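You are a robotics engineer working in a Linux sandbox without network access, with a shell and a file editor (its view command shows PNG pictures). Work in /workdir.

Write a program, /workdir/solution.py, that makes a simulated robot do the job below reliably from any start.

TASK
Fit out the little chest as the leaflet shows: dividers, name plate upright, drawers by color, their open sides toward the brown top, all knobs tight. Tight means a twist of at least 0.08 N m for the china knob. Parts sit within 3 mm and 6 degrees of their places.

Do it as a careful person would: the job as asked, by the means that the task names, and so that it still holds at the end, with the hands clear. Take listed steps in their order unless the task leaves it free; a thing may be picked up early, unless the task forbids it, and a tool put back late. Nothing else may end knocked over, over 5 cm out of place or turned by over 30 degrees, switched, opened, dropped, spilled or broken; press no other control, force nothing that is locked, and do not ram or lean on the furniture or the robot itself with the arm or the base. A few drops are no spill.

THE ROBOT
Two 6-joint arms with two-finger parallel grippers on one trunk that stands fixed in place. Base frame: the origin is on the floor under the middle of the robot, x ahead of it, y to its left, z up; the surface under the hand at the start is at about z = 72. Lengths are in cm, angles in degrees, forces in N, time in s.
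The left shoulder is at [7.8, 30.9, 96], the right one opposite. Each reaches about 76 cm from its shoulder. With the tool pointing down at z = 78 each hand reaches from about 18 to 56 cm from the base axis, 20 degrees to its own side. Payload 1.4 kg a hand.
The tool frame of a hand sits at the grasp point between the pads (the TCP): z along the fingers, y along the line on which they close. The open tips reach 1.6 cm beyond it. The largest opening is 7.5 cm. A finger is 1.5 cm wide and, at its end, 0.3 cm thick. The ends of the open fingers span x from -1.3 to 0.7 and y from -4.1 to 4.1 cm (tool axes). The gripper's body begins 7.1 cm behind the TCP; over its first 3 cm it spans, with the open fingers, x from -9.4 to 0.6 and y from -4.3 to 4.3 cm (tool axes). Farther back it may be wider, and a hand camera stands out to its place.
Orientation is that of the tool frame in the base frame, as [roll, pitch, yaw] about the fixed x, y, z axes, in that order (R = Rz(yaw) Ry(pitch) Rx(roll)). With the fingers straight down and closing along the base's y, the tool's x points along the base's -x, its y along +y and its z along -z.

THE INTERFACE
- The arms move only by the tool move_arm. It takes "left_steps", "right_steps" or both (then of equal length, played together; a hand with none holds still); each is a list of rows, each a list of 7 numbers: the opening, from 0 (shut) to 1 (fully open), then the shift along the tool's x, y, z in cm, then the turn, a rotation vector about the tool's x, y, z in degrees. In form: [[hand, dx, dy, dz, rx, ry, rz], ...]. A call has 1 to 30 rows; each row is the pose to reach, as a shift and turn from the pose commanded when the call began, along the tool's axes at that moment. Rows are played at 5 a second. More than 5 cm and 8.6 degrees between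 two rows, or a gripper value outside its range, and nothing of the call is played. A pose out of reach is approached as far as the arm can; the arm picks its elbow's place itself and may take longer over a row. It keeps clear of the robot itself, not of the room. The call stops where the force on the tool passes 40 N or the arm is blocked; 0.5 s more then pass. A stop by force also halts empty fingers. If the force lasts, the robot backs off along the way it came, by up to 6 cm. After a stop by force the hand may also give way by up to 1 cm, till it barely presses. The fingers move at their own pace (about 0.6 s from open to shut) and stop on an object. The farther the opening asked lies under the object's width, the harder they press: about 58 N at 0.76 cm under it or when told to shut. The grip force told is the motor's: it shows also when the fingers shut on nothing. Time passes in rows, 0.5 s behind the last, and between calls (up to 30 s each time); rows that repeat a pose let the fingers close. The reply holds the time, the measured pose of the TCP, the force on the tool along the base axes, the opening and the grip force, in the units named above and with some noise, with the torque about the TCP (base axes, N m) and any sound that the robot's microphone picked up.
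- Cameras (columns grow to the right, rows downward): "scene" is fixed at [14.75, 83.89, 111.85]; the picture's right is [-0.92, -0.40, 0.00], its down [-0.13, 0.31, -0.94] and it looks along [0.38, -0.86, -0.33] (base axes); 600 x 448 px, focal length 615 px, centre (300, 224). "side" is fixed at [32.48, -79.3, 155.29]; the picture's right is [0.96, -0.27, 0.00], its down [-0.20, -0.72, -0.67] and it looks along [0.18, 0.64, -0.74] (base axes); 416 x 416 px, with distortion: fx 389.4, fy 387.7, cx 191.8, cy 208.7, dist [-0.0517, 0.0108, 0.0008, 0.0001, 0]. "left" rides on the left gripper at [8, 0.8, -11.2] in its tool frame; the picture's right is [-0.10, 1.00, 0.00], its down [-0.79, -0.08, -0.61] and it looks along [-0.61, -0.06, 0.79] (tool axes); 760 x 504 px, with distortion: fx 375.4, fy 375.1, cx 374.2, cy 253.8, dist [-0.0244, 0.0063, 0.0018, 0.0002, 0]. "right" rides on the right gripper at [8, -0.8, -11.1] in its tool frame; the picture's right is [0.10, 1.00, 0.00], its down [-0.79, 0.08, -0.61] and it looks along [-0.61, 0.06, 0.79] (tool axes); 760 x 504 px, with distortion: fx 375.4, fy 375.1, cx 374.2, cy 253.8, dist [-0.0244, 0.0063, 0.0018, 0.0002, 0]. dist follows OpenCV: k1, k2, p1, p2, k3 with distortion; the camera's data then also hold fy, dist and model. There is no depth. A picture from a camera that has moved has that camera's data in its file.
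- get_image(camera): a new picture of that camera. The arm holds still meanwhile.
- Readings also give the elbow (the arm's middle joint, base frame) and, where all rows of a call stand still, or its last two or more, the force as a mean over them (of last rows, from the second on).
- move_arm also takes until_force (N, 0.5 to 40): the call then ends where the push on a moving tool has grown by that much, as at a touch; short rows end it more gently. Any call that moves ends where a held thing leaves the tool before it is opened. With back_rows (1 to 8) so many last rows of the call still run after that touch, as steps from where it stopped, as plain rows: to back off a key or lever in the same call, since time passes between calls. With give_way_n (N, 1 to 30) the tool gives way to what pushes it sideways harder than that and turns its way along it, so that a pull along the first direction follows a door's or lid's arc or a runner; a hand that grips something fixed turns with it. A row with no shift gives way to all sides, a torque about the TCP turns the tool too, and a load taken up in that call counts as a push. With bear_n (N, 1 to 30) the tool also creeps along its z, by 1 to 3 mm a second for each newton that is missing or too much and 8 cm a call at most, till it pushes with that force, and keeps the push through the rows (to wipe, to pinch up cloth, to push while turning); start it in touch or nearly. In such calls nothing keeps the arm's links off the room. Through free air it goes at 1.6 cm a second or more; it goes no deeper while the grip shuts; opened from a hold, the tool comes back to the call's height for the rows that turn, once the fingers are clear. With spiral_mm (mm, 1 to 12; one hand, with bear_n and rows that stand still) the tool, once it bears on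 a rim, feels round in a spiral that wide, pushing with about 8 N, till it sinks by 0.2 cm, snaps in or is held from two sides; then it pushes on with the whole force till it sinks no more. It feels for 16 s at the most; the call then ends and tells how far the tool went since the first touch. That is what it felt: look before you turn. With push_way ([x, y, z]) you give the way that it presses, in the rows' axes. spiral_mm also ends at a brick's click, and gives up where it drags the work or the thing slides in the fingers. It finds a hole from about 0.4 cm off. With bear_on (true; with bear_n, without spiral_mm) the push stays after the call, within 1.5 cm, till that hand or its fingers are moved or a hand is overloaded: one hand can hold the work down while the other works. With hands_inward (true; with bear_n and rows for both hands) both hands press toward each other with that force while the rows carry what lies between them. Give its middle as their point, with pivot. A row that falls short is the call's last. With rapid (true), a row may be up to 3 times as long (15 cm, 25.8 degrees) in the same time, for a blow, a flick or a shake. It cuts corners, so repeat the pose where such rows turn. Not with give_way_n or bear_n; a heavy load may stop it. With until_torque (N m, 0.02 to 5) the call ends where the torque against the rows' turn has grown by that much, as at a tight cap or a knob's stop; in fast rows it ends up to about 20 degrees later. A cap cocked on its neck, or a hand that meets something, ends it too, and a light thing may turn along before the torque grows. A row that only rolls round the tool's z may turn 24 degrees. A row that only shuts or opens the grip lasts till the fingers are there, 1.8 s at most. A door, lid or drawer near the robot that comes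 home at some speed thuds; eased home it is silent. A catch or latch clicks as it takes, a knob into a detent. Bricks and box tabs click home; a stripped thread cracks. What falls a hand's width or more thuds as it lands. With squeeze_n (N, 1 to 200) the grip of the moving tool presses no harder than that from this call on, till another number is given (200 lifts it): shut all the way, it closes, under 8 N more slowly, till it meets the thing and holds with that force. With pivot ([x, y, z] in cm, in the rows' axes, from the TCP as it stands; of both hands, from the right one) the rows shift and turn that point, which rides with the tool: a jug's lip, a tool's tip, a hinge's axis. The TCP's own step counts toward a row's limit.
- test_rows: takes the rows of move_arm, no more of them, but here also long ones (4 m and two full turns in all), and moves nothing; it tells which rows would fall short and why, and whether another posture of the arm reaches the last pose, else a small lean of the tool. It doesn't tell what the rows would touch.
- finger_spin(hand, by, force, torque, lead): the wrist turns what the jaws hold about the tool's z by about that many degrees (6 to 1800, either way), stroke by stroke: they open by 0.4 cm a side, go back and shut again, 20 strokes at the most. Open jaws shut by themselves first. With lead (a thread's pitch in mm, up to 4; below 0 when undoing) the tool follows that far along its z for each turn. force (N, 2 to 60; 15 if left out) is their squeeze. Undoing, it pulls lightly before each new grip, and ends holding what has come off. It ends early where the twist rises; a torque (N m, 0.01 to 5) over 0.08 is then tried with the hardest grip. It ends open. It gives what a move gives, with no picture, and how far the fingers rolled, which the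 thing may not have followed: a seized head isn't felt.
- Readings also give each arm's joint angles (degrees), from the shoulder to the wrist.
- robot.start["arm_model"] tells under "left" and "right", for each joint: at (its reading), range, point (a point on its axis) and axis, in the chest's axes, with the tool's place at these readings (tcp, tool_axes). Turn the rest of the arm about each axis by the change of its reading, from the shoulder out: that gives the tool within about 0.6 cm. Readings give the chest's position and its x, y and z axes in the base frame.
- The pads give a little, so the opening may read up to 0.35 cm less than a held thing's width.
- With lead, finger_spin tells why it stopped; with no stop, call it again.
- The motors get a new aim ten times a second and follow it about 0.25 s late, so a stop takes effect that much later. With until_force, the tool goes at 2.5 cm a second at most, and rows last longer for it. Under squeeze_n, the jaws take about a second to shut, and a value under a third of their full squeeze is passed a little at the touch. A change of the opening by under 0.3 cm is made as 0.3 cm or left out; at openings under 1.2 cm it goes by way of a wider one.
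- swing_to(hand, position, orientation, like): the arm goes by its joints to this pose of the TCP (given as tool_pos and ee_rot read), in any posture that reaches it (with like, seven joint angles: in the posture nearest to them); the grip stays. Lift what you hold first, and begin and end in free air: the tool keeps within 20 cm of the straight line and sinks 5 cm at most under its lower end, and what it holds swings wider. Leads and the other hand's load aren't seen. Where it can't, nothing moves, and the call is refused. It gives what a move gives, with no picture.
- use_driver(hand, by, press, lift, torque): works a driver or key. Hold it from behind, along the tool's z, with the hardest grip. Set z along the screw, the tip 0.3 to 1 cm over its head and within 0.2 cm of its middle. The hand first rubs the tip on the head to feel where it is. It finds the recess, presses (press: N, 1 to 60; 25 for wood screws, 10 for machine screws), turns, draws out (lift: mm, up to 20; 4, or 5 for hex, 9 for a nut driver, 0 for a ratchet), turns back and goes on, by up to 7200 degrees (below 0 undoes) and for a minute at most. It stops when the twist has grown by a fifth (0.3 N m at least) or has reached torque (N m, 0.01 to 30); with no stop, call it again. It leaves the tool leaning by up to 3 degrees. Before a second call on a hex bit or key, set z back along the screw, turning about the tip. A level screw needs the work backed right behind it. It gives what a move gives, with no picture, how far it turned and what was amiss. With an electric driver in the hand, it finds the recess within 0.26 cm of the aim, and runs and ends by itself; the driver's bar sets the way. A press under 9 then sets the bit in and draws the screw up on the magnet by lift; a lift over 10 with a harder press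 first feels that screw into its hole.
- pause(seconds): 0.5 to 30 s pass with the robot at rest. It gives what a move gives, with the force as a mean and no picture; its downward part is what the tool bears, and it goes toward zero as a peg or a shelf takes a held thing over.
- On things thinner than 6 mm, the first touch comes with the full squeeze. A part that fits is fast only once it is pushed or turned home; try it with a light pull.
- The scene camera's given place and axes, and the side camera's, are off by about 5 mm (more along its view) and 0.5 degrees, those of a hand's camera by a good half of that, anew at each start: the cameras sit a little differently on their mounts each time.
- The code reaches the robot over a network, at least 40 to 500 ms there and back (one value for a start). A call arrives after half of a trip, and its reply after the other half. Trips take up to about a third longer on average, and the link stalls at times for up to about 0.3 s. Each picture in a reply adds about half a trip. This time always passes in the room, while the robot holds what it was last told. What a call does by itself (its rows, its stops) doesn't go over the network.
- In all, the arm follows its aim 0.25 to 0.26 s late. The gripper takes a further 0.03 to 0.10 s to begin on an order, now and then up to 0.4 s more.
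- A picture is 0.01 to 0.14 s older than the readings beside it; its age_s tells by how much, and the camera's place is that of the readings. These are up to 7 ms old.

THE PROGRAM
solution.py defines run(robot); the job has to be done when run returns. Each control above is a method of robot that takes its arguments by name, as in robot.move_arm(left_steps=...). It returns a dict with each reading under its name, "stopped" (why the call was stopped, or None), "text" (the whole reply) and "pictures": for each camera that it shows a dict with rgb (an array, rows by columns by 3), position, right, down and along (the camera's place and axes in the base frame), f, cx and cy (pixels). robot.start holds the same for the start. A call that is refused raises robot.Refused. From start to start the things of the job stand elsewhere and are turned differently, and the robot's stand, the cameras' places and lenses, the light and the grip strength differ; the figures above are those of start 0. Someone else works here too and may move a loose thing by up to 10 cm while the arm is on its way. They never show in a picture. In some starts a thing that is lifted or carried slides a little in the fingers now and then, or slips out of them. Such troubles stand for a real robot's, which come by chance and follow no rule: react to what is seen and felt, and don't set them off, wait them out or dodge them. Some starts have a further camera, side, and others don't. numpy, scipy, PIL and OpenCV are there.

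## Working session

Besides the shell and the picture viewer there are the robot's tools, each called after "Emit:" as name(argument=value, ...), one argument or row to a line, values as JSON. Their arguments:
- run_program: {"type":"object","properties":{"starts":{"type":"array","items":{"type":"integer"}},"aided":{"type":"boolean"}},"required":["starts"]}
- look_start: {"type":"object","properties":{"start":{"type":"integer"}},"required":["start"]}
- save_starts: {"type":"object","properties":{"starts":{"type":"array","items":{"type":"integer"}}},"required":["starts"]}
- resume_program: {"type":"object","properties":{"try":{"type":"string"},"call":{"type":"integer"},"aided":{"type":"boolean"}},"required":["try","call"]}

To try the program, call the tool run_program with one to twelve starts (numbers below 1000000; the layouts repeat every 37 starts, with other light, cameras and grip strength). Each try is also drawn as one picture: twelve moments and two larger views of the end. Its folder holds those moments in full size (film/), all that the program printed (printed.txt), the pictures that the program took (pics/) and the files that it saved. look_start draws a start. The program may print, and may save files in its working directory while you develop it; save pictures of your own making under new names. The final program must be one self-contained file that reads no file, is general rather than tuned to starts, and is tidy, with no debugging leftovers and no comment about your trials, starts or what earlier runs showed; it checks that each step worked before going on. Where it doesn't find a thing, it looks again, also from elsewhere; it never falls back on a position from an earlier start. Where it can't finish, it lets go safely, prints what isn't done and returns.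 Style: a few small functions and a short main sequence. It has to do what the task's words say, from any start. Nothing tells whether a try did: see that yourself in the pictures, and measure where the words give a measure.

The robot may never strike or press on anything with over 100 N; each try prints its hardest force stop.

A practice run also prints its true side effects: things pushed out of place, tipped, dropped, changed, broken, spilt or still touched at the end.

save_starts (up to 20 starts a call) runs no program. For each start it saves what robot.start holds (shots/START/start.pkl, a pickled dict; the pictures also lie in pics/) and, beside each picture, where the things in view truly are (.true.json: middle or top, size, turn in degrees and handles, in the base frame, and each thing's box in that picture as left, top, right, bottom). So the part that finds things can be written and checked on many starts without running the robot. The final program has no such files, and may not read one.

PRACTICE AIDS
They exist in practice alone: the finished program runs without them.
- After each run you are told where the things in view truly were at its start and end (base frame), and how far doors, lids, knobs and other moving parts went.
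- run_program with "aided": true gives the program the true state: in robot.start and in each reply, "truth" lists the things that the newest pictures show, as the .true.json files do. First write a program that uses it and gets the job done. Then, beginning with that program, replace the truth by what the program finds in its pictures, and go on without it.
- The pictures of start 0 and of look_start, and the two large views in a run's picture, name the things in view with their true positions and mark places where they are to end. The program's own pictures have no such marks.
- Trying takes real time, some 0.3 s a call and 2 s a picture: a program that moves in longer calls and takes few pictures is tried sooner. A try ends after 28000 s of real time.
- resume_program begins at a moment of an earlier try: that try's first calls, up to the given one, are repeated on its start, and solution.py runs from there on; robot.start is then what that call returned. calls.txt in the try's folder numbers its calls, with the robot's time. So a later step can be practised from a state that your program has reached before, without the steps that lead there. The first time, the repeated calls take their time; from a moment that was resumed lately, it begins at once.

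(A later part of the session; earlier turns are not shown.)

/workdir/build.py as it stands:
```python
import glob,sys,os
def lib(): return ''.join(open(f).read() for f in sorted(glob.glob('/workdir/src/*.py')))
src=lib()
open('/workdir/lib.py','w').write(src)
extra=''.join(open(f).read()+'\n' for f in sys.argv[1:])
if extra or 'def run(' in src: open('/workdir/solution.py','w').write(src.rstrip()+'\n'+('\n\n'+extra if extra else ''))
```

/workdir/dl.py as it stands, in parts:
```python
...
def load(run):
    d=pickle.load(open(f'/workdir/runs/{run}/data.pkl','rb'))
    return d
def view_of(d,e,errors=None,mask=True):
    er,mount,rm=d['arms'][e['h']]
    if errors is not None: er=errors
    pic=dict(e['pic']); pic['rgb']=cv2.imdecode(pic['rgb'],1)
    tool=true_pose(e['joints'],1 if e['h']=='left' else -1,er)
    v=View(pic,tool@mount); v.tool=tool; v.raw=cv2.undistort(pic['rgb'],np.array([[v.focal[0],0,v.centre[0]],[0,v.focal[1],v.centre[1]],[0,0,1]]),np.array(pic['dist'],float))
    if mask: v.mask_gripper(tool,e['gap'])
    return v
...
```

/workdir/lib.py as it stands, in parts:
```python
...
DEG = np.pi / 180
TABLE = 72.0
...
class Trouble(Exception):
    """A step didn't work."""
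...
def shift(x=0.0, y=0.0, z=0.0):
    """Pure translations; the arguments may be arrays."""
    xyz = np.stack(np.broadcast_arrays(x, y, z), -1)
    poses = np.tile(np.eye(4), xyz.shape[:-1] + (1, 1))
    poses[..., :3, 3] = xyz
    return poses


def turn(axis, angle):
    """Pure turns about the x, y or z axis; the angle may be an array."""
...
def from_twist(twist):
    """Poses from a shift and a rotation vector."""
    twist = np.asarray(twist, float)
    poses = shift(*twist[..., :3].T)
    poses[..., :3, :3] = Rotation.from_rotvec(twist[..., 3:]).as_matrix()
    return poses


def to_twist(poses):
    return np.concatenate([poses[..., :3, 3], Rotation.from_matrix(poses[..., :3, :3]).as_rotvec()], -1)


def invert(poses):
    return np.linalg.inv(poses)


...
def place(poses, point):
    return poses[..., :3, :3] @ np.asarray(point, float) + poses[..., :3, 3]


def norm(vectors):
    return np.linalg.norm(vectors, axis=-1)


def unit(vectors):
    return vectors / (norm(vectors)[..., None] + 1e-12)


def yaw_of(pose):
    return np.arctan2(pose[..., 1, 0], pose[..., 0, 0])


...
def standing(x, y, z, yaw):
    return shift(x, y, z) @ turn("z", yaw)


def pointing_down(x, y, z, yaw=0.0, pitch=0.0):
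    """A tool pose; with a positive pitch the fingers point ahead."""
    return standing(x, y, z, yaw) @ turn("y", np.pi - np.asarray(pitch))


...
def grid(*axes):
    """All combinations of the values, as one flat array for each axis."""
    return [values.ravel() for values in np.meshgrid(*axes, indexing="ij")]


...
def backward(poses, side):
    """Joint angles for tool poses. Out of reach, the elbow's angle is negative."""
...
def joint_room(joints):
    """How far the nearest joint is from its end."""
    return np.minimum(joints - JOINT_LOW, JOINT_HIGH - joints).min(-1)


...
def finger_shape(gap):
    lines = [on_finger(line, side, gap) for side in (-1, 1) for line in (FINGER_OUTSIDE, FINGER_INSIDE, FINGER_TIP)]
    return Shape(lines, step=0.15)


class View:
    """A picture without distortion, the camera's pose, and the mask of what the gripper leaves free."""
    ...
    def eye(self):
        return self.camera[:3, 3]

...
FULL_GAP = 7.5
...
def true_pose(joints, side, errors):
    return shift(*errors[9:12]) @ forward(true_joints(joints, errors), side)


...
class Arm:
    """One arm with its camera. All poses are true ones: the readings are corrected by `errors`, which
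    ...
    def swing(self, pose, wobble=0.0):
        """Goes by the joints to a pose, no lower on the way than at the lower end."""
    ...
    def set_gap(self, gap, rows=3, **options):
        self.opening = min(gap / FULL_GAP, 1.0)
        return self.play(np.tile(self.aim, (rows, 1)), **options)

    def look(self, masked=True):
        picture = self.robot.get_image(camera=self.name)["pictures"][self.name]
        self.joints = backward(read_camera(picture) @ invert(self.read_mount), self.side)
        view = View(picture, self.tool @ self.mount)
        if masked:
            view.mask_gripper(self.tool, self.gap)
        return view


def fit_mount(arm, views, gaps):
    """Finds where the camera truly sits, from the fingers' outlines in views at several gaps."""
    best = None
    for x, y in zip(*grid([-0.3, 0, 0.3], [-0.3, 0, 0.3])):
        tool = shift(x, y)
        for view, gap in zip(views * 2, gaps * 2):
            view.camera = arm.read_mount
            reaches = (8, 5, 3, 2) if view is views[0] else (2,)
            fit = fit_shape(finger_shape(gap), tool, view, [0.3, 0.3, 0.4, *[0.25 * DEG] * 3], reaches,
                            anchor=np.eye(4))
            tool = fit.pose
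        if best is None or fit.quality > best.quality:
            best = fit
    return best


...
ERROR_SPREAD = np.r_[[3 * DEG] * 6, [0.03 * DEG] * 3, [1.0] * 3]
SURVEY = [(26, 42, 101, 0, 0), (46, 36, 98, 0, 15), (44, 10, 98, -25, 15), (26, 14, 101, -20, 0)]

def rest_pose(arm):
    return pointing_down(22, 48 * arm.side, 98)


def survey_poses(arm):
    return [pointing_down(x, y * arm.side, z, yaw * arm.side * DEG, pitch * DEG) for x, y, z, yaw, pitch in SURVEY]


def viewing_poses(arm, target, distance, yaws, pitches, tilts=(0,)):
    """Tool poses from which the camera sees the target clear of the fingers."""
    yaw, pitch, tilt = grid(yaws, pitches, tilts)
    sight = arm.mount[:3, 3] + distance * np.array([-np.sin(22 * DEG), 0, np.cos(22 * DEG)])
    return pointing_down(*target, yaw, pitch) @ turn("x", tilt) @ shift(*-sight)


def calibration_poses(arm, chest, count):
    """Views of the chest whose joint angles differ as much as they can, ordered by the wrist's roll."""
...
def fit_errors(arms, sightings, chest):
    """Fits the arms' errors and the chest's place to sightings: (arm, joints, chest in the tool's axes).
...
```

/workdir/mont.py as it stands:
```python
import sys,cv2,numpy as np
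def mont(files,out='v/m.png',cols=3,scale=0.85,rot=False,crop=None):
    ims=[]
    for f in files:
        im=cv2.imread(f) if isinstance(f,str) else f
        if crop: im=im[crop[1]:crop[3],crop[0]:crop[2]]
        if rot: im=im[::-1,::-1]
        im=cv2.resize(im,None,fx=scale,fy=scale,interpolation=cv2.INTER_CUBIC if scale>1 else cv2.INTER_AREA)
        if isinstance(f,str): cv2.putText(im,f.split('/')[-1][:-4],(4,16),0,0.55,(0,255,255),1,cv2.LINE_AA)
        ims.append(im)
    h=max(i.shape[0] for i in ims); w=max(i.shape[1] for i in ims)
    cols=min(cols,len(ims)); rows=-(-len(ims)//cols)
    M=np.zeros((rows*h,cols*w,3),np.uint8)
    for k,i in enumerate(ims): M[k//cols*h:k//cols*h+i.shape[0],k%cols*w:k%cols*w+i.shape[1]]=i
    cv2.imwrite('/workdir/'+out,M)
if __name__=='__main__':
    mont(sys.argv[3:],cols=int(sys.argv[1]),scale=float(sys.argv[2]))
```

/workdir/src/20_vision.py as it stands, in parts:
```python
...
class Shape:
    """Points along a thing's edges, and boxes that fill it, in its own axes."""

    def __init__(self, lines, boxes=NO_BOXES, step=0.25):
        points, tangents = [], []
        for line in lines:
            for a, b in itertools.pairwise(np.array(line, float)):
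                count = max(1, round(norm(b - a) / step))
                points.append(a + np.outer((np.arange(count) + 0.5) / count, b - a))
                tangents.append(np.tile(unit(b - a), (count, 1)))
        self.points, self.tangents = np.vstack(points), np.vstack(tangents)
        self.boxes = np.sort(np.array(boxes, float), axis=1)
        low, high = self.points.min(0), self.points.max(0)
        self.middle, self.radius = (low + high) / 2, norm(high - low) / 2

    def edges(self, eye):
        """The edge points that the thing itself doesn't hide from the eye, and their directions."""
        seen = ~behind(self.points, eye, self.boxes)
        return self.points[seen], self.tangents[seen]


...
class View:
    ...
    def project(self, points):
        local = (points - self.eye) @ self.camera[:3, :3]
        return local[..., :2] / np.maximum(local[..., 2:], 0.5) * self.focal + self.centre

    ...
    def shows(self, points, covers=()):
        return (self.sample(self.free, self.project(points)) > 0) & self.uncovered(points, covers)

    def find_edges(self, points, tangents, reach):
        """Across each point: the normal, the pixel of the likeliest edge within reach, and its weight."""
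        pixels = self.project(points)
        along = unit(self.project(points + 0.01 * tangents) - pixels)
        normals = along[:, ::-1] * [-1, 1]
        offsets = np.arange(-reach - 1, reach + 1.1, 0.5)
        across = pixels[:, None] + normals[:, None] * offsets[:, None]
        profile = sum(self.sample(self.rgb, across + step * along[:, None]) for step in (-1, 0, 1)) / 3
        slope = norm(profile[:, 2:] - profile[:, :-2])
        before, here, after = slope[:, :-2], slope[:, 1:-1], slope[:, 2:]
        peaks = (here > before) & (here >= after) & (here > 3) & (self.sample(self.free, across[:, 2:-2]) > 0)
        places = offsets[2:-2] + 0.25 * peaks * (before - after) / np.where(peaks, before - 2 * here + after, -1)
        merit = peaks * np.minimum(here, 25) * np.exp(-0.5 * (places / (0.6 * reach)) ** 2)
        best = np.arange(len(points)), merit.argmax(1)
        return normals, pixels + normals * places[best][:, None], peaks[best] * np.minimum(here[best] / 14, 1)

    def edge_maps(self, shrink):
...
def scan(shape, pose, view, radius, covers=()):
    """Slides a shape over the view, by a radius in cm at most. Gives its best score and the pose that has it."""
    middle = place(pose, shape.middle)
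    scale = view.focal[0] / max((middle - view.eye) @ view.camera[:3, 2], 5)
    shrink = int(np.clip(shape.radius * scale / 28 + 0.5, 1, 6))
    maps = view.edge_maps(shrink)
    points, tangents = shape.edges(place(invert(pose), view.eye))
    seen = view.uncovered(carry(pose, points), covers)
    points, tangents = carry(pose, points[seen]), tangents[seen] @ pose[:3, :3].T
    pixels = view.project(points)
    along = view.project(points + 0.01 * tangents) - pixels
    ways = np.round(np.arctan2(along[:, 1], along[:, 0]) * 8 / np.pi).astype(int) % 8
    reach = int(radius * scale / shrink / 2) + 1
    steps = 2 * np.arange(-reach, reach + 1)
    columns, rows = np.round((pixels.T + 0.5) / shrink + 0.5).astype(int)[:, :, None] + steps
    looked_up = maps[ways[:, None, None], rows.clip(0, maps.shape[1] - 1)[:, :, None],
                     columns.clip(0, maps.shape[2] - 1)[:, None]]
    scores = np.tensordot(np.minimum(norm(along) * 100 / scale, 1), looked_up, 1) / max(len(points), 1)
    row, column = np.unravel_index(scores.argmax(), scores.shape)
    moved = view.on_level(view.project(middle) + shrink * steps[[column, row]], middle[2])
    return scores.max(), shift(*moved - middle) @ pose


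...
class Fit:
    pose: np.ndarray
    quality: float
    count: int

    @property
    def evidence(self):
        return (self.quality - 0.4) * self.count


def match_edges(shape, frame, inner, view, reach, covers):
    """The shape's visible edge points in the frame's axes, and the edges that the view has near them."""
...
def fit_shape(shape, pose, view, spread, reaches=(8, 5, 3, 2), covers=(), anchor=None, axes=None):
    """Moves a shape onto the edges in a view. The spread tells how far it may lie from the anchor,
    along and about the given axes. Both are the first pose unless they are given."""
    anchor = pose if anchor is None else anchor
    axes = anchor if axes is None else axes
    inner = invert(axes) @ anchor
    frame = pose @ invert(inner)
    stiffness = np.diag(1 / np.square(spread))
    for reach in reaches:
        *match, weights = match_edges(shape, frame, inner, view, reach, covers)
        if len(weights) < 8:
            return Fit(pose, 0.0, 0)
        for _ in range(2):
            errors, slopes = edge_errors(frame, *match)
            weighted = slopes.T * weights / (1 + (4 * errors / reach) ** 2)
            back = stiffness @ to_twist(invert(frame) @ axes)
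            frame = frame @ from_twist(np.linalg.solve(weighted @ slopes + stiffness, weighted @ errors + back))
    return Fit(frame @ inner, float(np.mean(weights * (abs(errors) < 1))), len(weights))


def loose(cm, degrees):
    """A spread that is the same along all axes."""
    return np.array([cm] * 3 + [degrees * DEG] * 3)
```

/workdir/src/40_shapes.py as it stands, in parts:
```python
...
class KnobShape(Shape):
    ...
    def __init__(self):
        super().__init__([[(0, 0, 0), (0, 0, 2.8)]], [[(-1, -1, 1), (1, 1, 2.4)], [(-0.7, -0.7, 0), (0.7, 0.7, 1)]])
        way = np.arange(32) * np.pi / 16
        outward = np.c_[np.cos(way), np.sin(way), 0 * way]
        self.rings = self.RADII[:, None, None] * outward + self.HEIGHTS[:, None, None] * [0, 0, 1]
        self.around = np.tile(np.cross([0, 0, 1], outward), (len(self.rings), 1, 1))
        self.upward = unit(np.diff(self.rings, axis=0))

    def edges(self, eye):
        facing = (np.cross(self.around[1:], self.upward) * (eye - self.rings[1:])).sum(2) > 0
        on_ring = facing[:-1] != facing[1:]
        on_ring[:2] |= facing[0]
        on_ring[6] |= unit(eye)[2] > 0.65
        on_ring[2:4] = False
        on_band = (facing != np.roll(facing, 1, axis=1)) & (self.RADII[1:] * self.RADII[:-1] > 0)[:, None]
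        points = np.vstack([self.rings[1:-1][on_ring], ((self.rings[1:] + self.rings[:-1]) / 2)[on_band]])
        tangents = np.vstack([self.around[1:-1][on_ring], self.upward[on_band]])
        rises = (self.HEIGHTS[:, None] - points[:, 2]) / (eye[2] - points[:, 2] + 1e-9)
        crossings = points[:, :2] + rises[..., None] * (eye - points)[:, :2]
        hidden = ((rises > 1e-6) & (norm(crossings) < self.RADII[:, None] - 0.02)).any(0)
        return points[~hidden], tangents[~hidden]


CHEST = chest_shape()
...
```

View /workdir/v/m.png

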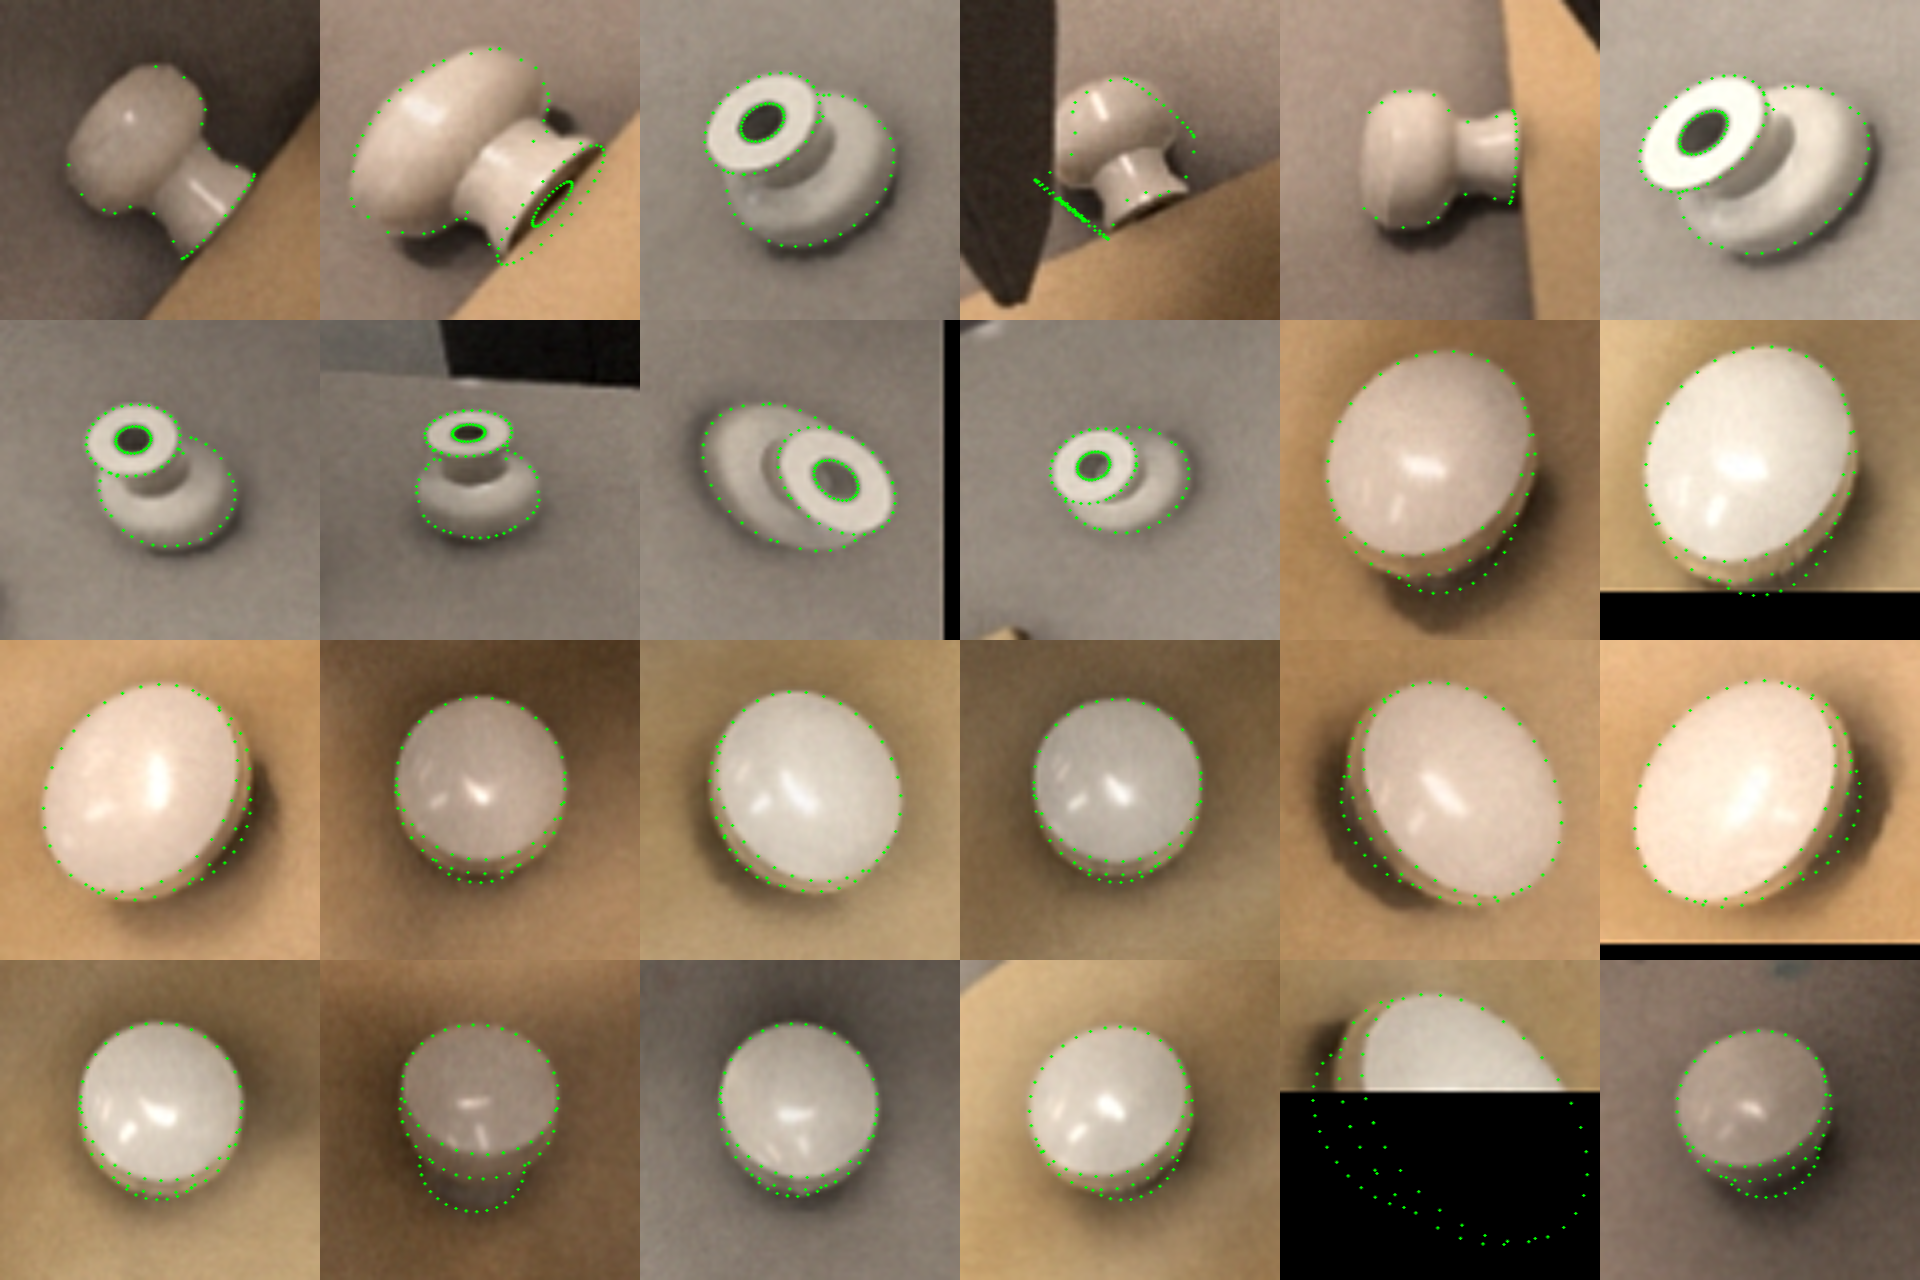

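```bash
cd /workdir && python3 - <<'E'
s=open('src/20_vision.py').read()
s=s.replace('''    """Points along a thing's edges, and boxes that fill it, in its own axes."""''','''    """Points along a thing's edges with the pieces of edge they stand for, and boxes that fill it, in its own axes."""''')
s=s.replace("tangents.append(np.tile(unit(b - a), (count, 1)))","tangents.append(np.tile((b - a) / count, (count, 1)))")
s=s.replace('''        """The edge points that the thing itself doesn't hide from the eye, and their directions."""''','''        """The edge points that the thing itself doesn't hide from the eye, and their pieces of edge."""''')
s=s.replace('''        """Across each point: the normal, the pixel of the likeliest edge within reach, and its weight."""
        pixels = self.project(points)
        along = unit(self.project(points + 0.01 * tangents) - pixels)
''','''        """Across each point: the normal, the pixel of the likeliest edge within reach, how clear that edge is,
        and the point's share of the outline."""
        pixels = self.project(points)
        pieces = self.project(points + tangents) - pixels
        along = unit(pieces)
''')
s=s.replace('''        return normals, pixels + normals * places[best][:, None], peaks[best] * np.minimum(here[best] / 14, 1)
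''','''        clear = peaks[best] * np.minimum(here[best] / 14, 1)
        return normals, pixels + normals * places[best][:, None], clear, np.minimum(norm(pieces) / 4, 2)
''')
s=s.replace('''        *match, weights = match_edges(shape, frame, inner, view, reach, covers)
        if len(weights) < 8:
''','''        *match, clear, shares = match_edges(shape, frame, inner, view, reach, covers)
        if shares.sum() < 6:
''')
s=s.replace("slopes.T * weights / (1","slopes.T * clear * shares / (1")
s=s.replace("Fit(frame @ inner, float(np.mean(weights * (abs(errors) < 1))), len(weights))","Fit(frame @ inner, np.average(clear * (abs(errors) < 1), weights=shares), shares.sum())")
s=s.replace("    count: int\n","    count: float\n")
s=s.replace("along = view.project(points + 0.01 * tangents) - pixels\n    ways","along = view.project(points + tangents) - pixels\n    ways")
s=s.replace("scores = np.tensordot(np.minimum(norm(along) * 100 / scale, 1), looked_up, 1) / max(len(points), 1)","scores = np.tensordot(norm(along), looked_up, 1) / (norm(along).sum() + 1)")
open('src/20_vision.py','w').write(s)
s=open('src/40_shapes.py').read()
s=s.replace('''        self.around = np.tile(np.cross([0, 0, 1], outward), (len(self.rings), 1, 1))
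        self.upward = unit(np.diff(self.rings, axis=0))
''','''        self.around = np.cross([0, 0, np.pi / 16], self.rings)
        self.upward = np.diff(self.rings, axis=0) / 2
''')
s=s.replace("facing = (np.cross(self.around[1:], self.upward) * (eye - self.rings[1:])).sum(2) > 0","facing = (np.cross(self.around[2], self.upward) * (eye - self.rings[1:])).sum(2) > 0")
s=s.replace('''        points = np.vstack([self.rings[1:-1][on_ring], ((self.rings[1:] + self.rings[:-1]) / 2)[on_band]])
        tangents = np.vstack([self.around[1:-1][on_ring], self.upward[on_band]])
''','''        starts, pieces = self.rings[:-1][on_band], self.upward[on_band]
        points = np.vstack([self.rings[1:-1][on_ring], starts + 0.5 * pieces, starts + 1.5 * pieces])
        tangents = np.vstack([self.around[1:-1][on_ring], pieces, pieces])
''')
open('src/40_shapes.py','w').write(s)
E
python3 build.py; python3 t_knob.py | grep -v "^0 .* 0 \["
cat > t_chest.py <<'E'
from dl import *
from mont import mont
import time
def spot_chest(view,places,yaws,radius):
    scans=[scan(CHEST,standing(x,y,TABLE,yaw),view,radius) for x,y in places for yaw in yaws]
    scans.sort(key=lambda s:-s[0])
    fits=[fit_shape(CHEST,p,view,loose(3,6),(14,10,7,5,3,2)) for s,p in scans[:6]]
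    return max(fits,key=lambda f:f.evidence),scans[0][0]
for r in ('008_start4','008_start12'):
    d=load(r); ch=d['chest']
    for i,e in enumerate(d['log']):
        if e['tag'] in('survey','cal'):
            v=view_of(d,e,np.zeros(12)); t0=time.time()
            if e['tag']=='survey':
                pl=[(x,y) for x in (30,42,54) for y in (-6,6,18) if v.shows(np.array([[x,y,77.]]))[0]]
                if not pl: print('none'); continue
                f,s=spot_chest(v,pl,np.arange(0,360,10)*DEG,7)
            else: f,s=spot_chest(v,[ch[:2,3]],yaw_of(ch)+np.arange(-16,17,4)*DEG,8)
            print(i,e['tag'],'%.2f q %.2f n %.0f'%(s,f.quality,f.count),to_twist(invert(ch)@f.pose),'%.1fs'%(time.time()-t0))
E
python3 t_chest.py
```

```text
74 d 26 4 [0.13 0.27 0.2 ] [ 1.   16.69 -7.62] 0.64 [-1.05 -0.5  -0.03] 0.11s
74 d 24 4 [0.18 0.42 0.15] [-3.48 18.28 -0.88] 1.0 [-0.63 -0.13  0.08] 0.10s
74 d 27 4 [0.11 0.23 0.18] [-2.74  7.94  1.99] 0.61 [-0.59 -0.09 -0.06] 0.09s
74 d 29 4 [0.19 0.36 0.17] [-3.93 16.1  -3.54] 0.98 [-1.01 -0.2  -0.02] 0.10s
180 d 38 13 [0.24 0.4  0.4 ] [10.97  7.62 20.59] 0.91 [-0.96 -0.33 -0.08] 0.11s
180 d 34 13 [0.3  0.45 0.45] [ 9.66 11.73 20.99] 0.87 [-0.97 -0.49 -0.06] 0.11s
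180 d 40 13 [0.39 0.45 0.45] [ 5.84  7.39 14.81] 0.77 [-0.79 -0.46 -0.14] 0.09s
180 d 38 13 [0.4  0.51 0.51] [12.58  8.26 31.71] 0.98 [-0.68 -0.41 -0.07] 0.08s
180 d 26 13 [0.29 0.46 0.46] [13.34 17.86 27.07] 0.88 [-0.97 -0.35 -0.08] 0.03s
180 d 29 13 [0.24 0.44 0.44] [13.79  3.92 31.25] 0.89 [-0.89 -0.61 -0.03] 0.04s
0 survey 0.15 q 0.49 n 192 [-20.66 -21.9   -1.55  -0.09  -0.03  -0.04] 0.3s
1 survey 0.13 q 0.35 n 394 [-21.26 -16.87  -0.56   0.    -0.03   3.1 ] 0.1s
2 survey 0.31 q 0.92 n 419 [ 0.54  0.07 -1.21  0.04 -0.02 -0.05] 0.4s
3 survey 0.30 q 0.91 n 300 [-0.12 -0.27 -1.43  0.03 -0.02 -0.05] 0.3s
4 cal 0.33 q 0.98 n 569 [-0.18  1.22 -2.01  0.05 -0.   -0.05] 0.1s
5 cal 0.33 q 0.86 n 502 [ 0.2   1.04 -1.48  0.05 -0.03 -0.06] 0.1s
6 cal 0.31 q 0.50 n 589 [-0.85  1.41 -1.39  0.04 -0.08 -0.02] 0.1s
7 cal 0.26 q 0.47 n 462 [-0.5   1.59 -1.04  0.09  0.02 -0.05] 0.1s
8 cal 0.32 q 0.54 n 487 [-1.29  2.04 -0.47  0.04 -0.03 -0.05] 0.1s
9 cal 0.29 q 0.32 n 561 [-0.07  2.14  0.3   0.05  0.08 -0.1 ] 0.1s
10 cal 0.30 q 0.50 n 548 [ 0.53  1.83  0.13  0.07  0.   -0.05] 0.1s
11 survey 0.30 q 0.96 n 377 [ 1.08  0.99 -2.11  0.03 -0.03 -0.01] 0.4s
12 survey 0.18 q 0.31 n 430 [  4.04 -17.81  -1.26   0.06   0.19   3.06] 0.2s
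13 survey 0.18 q 0.23 n 360 [-16.5  -15.22   1.44   0.     0.12   2.96] 0.3s
14 survey 0.30 q 0.96 n 412 [ 0.76 -0.04 -0.87  0.   -0.02 -0.01] 0.4s
15 cal 0.30 q 0.95 n 554 [ 1.09  0.3  -1.19  0.01 -0.03  0.01] 0.1s
16 cal 0.24 q 0.49 n 598 [ 0.51  0.82 -1.46  0.02  0.02  0.01] 0.1s
17 cal 0.27 q 0.90 n 580 [ 0.7   0.36 -1.09  0.   -0.03 -0.02] 0.1s
18 cal 0.26 q 0.64 n 593 [ 0.77  0.98 -1.12  0.02 -0.09 -0.01] 0.1s
19 cal 0.31 q 0.93 n 480 [ 0.86  0.37 -1.05  0.01 -0.02 -0.  ] 0.1s
20 cal 0.29 q 0.52 n 676 [ 1.48  0.7  -1.09 -0.01  0.04  0.03] 0.1s
21 cal 0.29 q 0.96 n 710 [ 0.59  0.23 -0.72 -0.01 -0.02 -0.01] 0.1s
0 survey 0.14 q 0.50 n 242 [ 12.6  -29.32   0.02  -0.01  -0.     1.07] 0.3s
1 survey 0.18 q 0.35 n 419 [ 11.34 -27.93   1.17  -0.01  -0.04  -2.09] 0.1s
2 survey 0.21 q 0.68 n 366 [ 1.97  1.52 -0.07  0.03 -0.    0.01] 0.4s
3 survey 0.31 q 0.95 n 394 [ 1.71  1.73  0.42  0.04 -0.02 -0.01] 0.3s
4 cal 0.25 q 0.83 n 623 [ 0.44  1.9  -0.66  0.03  0.   -0.  ] 0.1s
5 cal 0.23 q 0.98 n 605 [-0.18  1.83 -0.91  0.05 -0.   -0.  ] 0.1s
6 cal 0.30 q 0.95 n 479 [ 0.24  2.51 -1.25  0.05  0.   -0.01] 0.1s
7 cal 0.24 q 0.50 n 608 [-0.13  1.24 -0.28  0.04 -0.06 -0.07] 0.1s
8 cal 0.35 q 0.82 n 517 [-0.02  2.19 -0.75  0.06  0.01  0.01] 0.1s
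9 cal 0.33 q 0.93 n 530 [ 0.83  2.05 -0.72  0.04 -0.   -0.01] 0.1s
10 cal 0.27 q 0.96 n 542 [ 0.28  2.06 -1.19  0.05 -0.   -0.01] 0.1s
11 survey 0.27 q 0.81 n 489 [-3.59  1.6  -0.57  0.02  0.03 -0.08] 0.4s
12 survey 0.21 q 0.31 n 514 [20.62 -6.77  0.13 -0.07  0.02  0.91] 0.2s
13 survey 0.23 q 0.31 n 475 [ 18.88 -16.1    0.19  -0.13   0.03   0.87] 0.3s
14 survey 0.30 q 0.90 n 492 [-0.71  0.36 -1.35  0.03  0.03 -0.09] 0.4s
15 cal 0.25 q 0.95 n 630 [-0.91  1.11 -1.14  0.02  0.04 -0.09] 0.1s
16 cal 0.24 q 0.87 n 576 [-0.5   0.82 -1.   -0.01  0.04 -0.08] 0.1s
17 cal 0.30 q 0.91 n 583 [-0.09  1.2  -1.04  0.05  0.04 -0.09] 0.1s
18 cal 0.29 q 0.43 n 510 [-1.26  1.53 -0.47  0.06 -0.05 -0.06] 0.1s
19 cal 0.28 q 0.89 n 654 [-0.48  0.78 -1.08  0.04  0.06 -0.09] 0.1s
20 cal 0.29 q 0.89 n 543 [-0.39  0.42 -1.15  0.01 -0.   -0.08] 0.1s
21 cal 0.39 q 0.81 n 608 [-0.43  1.22 -1.3   0.06  0.02 -0.09] 0.1s
```

```bash
cd /workdir && python3 - <<'E'
s=open('src/20_vision.py').read()
s=s.replace('''def loose(cm''','''def best_fit(shape, poses, view, spread, tries=20, **options):
    """The best fit from the poses, and from chance poses near the best one while that isn't clear."""
    options.setdefault("anchor", poses[0])
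    best = max((fit_shape(shape, pose, view, spread, **options) for pose in poses), key=lambda fit: fit.evidence)
    chance = np.random.default_rng(0)
    for _ in range(tries):
        if best.quality > 0.92:
            break
        centre = shift(*place(best.pose, shape.middle))
        steps = chance.normal(size=7)
        sight = centre[:3, 3] - view.eye
        twist = np.r_[norm(sight) * 0.007 * steps[:3] + sight * 0.03 * steps[3], np.median(spread[3:]) * steps[4:] / 2]
        fit = fit_shape(shape, centre @ from_twist(twist) @ invert(centre) @ best.pose, view, spread, **options)
        best = max(best, fit, key=lambda fit: fit.evidence)
    return best


def loose(cm''')
open('src/20_vision.py','w').write(s)
s=open('t_chest.py').read()
s=s.replace('''    fits=[fit_shape(CHEST,p,view,loose(3,6),(14,10,7,5,3,2)) for s,p in scans[:6]]
    return max(fits,key=lambda f:f.evidence),scans[0][0]''','''    return best_fit(CHEST,[p for s,p in scans[:4]],view,loose(3,6),30,reaches=(12,8,5,3,2)),scans[0][0]''')
open('t_chest.py','w').write(s)
E
python3 build.py; python3 t_chest.py
```

```text
0 survey 0.15 q 0.62 n 151 [-19.72 -24.97   0.19  -0.43  -0.11   0.04] 0.5s
1 survey 0.13 q 0.44 n 391 [-19.74 -19.35  -3.57  -0.08  -0.01   3.13] 0.4s
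2 survey 0.31 q 0.93 n 419 [ 0.53  0.07 -1.2   0.04 -0.02 -0.05] 0.3s
3 survey 0.30 q 0.94 n 302 [-0.16 -0.22 -1.38  0.03 -0.02 -0.05] 0.3s
4 cal 0.33 q 0.98 n 569 [-0.18  1.22 -2.01  0.05 -0.   -0.05] 0.1s
5 cal 0.33 q 0.96 n 496 [ 0.07  1.09 -1.63  0.06 -0.01 -0.05] 0.1s
6 cal 0.31 q 0.82 n 582 [-0.09  1.24 -1.81  0.05 -0.01 -0.05] 0.4s
7 cal 0.26 q 0.88 n 445 [-0.07  1.05 -1.99  0.04 -0.01 -0.05] 0.4s
8 cal 0.32 q 0.93 n 472 [-0.04  1.08 -1.83  0.06 -0.01 -0.05] 0.2s
9 cal 0.29 q 0.96 n 526 [ 0.02  1.11 -1.88  0.05 -0.   -0.05] 0.2s
10 cal 0.30 q 0.93 n 530 [-0.15  1.04 -1.76  0.06 -0.   -0.05] 0.3s
11 survey 0.30 q 0.96 n 377 [ 1.08  0.98 -2.11  0.03 -0.02 -0.01] 0.4s
12 survey 0.18 q 0.37 n 452 [-10.93 -19.01  -1.41   0.2    0.45   2.98] 0.5s
13 survey 0.18 q 0.39 n 345 [-17.63 -19.26   0.16   0.31   0.67   2.92] 0.6s
14 survey 0.30 q 0.96 n 412 [ 0.76 -0.04 -0.87  0.   -0.02 -0.01] 0.3s
15 cal 0.30 q 0.93 n 553 [ 1.09  0.3  -1.19  0.01 -0.03  0.01] 0.3s
16 cal 0.24 q 0.88 n 595 [ 0.57  0.83 -1.57  0.02 -0.03 -0.  ] 0.4s
17 cal 0.27 q 0.91 n 579 [ 0.71  0.36 -1.09  0.   -0.03 -0.02] 0.4s
18 cal 0.26 q 0.92 n 647 [ 0.6   1.02 -1.52  0.02 -0.03 -0.01] 0.3s
19 cal 0.31 q 0.93 n 480 [ 0.86  0.37 -1.05  0.01 -0.02 -0.  ] 0.1s
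20 cal 0.29 q 0.88 n 669 [ 0.74  0.82 -1.34  0.02 -0.03 -0.  ] 0.4s
21 cal 0.29 q 0.96 n 710 [ 0.59  0.23 -0.72 -0.01 -0.02 -0.01] 0.1s
0 survey 0.14 q 0.58 n 243 [ 10.47 -30.19   2.09  -0.03  -0.06   1.1 ] 0.5s
1 survey 0.18 q 0.41 n 461 [  9.46 -29.3    1.91   0.16  -0.19  -2.04] 0.4s
2 survey 0.21 q 0.69 n 379 [ 1.45  1.63 -0.22 -0.02 -0.04  3.14] 0.6s
3 survey 0.31 q 0.95 n 394 [ 1.71  1.73  0.42  0.04 -0.02 -0.01] 0.3s
4 cal 0.25 q 0.96 n 622 [ 0.26  2.08 -0.86  0.04 -0.01 -0.01] 0.1s
5 cal 0.23 q 0.98 n 604 [-0.18  1.83 -0.91  0.05 -0.   -0.  ] 0.1s
6 cal 0.30 q 0.95 n 478 [ 0.24  2.51 -1.25  0.05  0.   -0.01] 0.1s
7 cal 0.24 q 0.98 n 586 [ 0.57  1.91 -0.94  0.04  0.   -0.01] 0.1s
8 cal 0.35 q 0.95 n 514 [ 0.15  2.32 -0.98  0.04  0.   -0.  ] 0.1s
9 cal 0.33 q 0.94 n 530 [ 0.83  2.05 -0.72  0.04 -0.01 -0.01] 0.1s
10 cal 0.27 q 0.96 n 542 [ 0.28  2.06 -1.19  0.05 -0.   -0.01] 0.1s
11 survey 0.27 q 0.93 n 485 [-3.53  1.21 -0.96  0.01  0.04 -0.09] 0.4s
12 survey 0.21 q 0.53 n 483 [ 23.25 -11.33  -3.47  -0.42  -0.2    0.96] 0.5s
13 survey 0.23 q 0.42 n 506 [ 16.54 -14.88   0.16   0.14  -0.17  -2.14] 0.6s
14 survey 0.30 q 0.90 n 492 [-0.71  0.36 -1.34  0.03  0.03 -0.09] 0.7s
15 cal 0.25 q 0.95 n 629 [-0.91  1.11 -1.14  0.02  0.04 -0.09] 0.1s
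16 cal 0.24 q 0.87 n 576 [-0.5   0.82 -1.01 -0.01  0.04 -0.08] 0.4s
17 cal 0.30 q 0.91 n 585 [-0.09  1.2  -1.04  0.05  0.04 -0.09] 0.3s
18 cal 0.29 q 0.93 n 510 [-0.63  0.78 -1.38  0.02  0.   -0.09] 0.3s
19 cal 0.28 q 0.89 n 654 [-0.48  0.78 -1.07  0.04  0.06 -0.09] 0.4s
20 cal 0.29 q 0.90 n 542 [-0.39  0.42 -1.15  0.01 -0.   -0.08] 0.4s
21 cal 0.39 q 0.84 n 608 [-0.43  1.23 -1.29  0.06  0.02 -0.09] 0.4s
```

```bash
cd /workdir && python3 - <<'E'
s=open('src/30_arm.py').read()
s=s.replace('''        view = View(picture, self.tool @ self.mount)
        if masked:''','''        view = View(picture, self.tool @ self.mount)
        view.arm, view.joints = self, self.joints
        if masked:''')
old=s[s.index('def fit_mount'):]
s=s.replace(old,'')
open('src/30_arm.py','w').write(s.rstrip()+'\n\n\n')
s=open('src/50_calibrate.py').read()
s=s.replace("SURVEY = [(26, 42, 101, 0, 0), (46, 36, 98, 0, 15), (44, 10, 98, -25, 15), (26, 14, 101, -20, 0)]",
"SURVEY = [(25, 44, 99, 0, -5), (42, 46, 97, -10, 5), (42, 18, 97, 5, 0), (25, 16, 99, -15, -5)]")
s=s.replace('''def viewing_poses''','''def fit_mount(arm):
    """Finds where the camera truly sits, from the fingers' outlines at two gaps."""
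    views = []
    for gap in (FULL_GAP, 3):
        arm.set_gap(gap)
        views.append((arm.look(masked=False), finger_shape(arm.gap)))
        views[-1][0].camera = arm.read_mount
    spread, fits = [0.3, 0.3, 0.4, *[0.25 * DEG] * 3], []
    for x, y in zip(*grid([-0.3, 0, 0.3], [-0.3, 0, 0.3])):
        tool = shift(x, y)
        for (view, fingers), reaches in zip(views * 2, [(8, 5, 3, 2), (2,)] * 2):
            fit = fit_shape(fingers, tool, view, spread, reaches, anchor=np.eye(4))
            tool = fit.pose
        fits.append(fit)
    best = max(fits, key=lambda fit: fit.quality)
    arm.mount = invert(best.pose) @ arm.read_mount
    return best.quality > 0.85


def spot_chest(view, poses, radius):
    """The best fit of the chest near any of the poses."""
    scans = sorted((scan(CHEST, pose, view, radius) for pose in poses), key=lambda found: -found[0])
    firsts = [pose for _, pose in scans[:4]]
    return best_fit(CHEST, [*firsts, firsts[0] @ turn("z", np.pi)], view, loose(3, 6), 30, reaches=(12, 8, 5, 3, 2))


def search_chest(views):
    """The chest's pose from the view that shows it best, or None."""
    x, y, yaw = grid([30, 42, 54], [-12, 0, 12, 24], np.arange(36) * 10 * DEG)
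    fits = [spot_chest(view, standing(x, y, TABLE, yaw), 7) for view in views]
    best = max(fits, key=lambda fit: fit.evidence * (fit.quality > 0.75))
    return best.pose if best.quality > 0.75 else None


def viewing_poses''')
s+='''def survey(arm, poses):
    """Views from the poses, past the shut fingers."""
    arm.opening = 0.0
    views = []
    for pose in poses:
        arm.swing(pose)
        views.append(arm.look())
    return views


def calibrate(arms):
    """Fits the arms' errors to views of the chest. Gives the chest's pose and all views."""
    views, sightings = [], []
    for arm in arms:
        arm.swing(pointing_down(38, 24 * arm.side, 91))
        fit_mount(arm)
        views += survey(arm, survey_poses(arm))
        chest = search_chest(views[-len(SURVEY):])
        if chest is None:
            raise Trouble("the chest isn't in sight")
        for view in survey(arm, calibration_poses(arm, chest, 7)):
            fit = spot_chest(view, chest @ turn("z", np.arange(-12, 13, 4) * DEG), 8)
            views.append(view)
            if fit.quality > 0.75:
                sightings.append((arm, view.joints, arm.mount @ invert(view.camera) @ fit.pose))
        arm.swing(rest_pose(arm))
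    chest, misfits = fit_errors(arms, sightings, chest)
    for view in views:
        view.camera = true_pose(view.joints, view.arm.side, view.arm.errors) @ view.arm.mount
    return chest, views, misfits


'''
open('src/50_calibrate.py','w').write(s)
E
cat > dev_data.py <<'E'
import pickle,time
np.set_printoptions(precision=2,suppress=True,linewidth=200)
class Rec:
    def __init__(s,robot): s.r=robot; s.start=robot.start; s.Refused=robot.Refused; s.last=None
    def __getattr__(s,n):
        def f(**k):
            s.last=getattr(s.r,n)(**k); return s.last
        return f
LOG=[]
_look=Arm.look
def look(a,masked=True):
    v=_look(a,masked); p=a.robot.last['pictures'][a.name]
    LOG.append(dict(tag='',h=a.name,joints=a.joints,aim=a.aim,gap=a.gap,pic=dict(p,rgb=cv2.imencode('.png',p['rgb'])[1]),masked=masked)); return v
Arm.look=look
def run(robot):
    robot=Rec(robot)
    arms=[Arm(robot,'right'),Arm(robot,'left')]
    for a in arms: a.swing(rest_pose(a))
    t=time.process_time()
    chest,views,mis=calibrate(arms); print(len(mis),mis,time.process_time()-t)
    for a in arms: print(a.errors[:9]/DEG,a.errors[9:])
    pickle.dump(dict(log=[e for e in LOG if e['masked']],truth=robot.start['truth'],chest=chest,arms={a.name:(a.errors,a.mount,a.read_mount) for a in arms}),open('data.pkl','wb'))
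E
python3 build.py dev_data.py; python3 -c "
from lib import *
for s in (1,-1):
  class A: side=s
  print(joint_room(backward(np.array(survey_poses(A)),s))/DEG)"
```

```text
[6.13019365 8.1540886  3.46736154 5.59817519]
[6.13019365 8.1540886  3.46736154 5.59817519]
```

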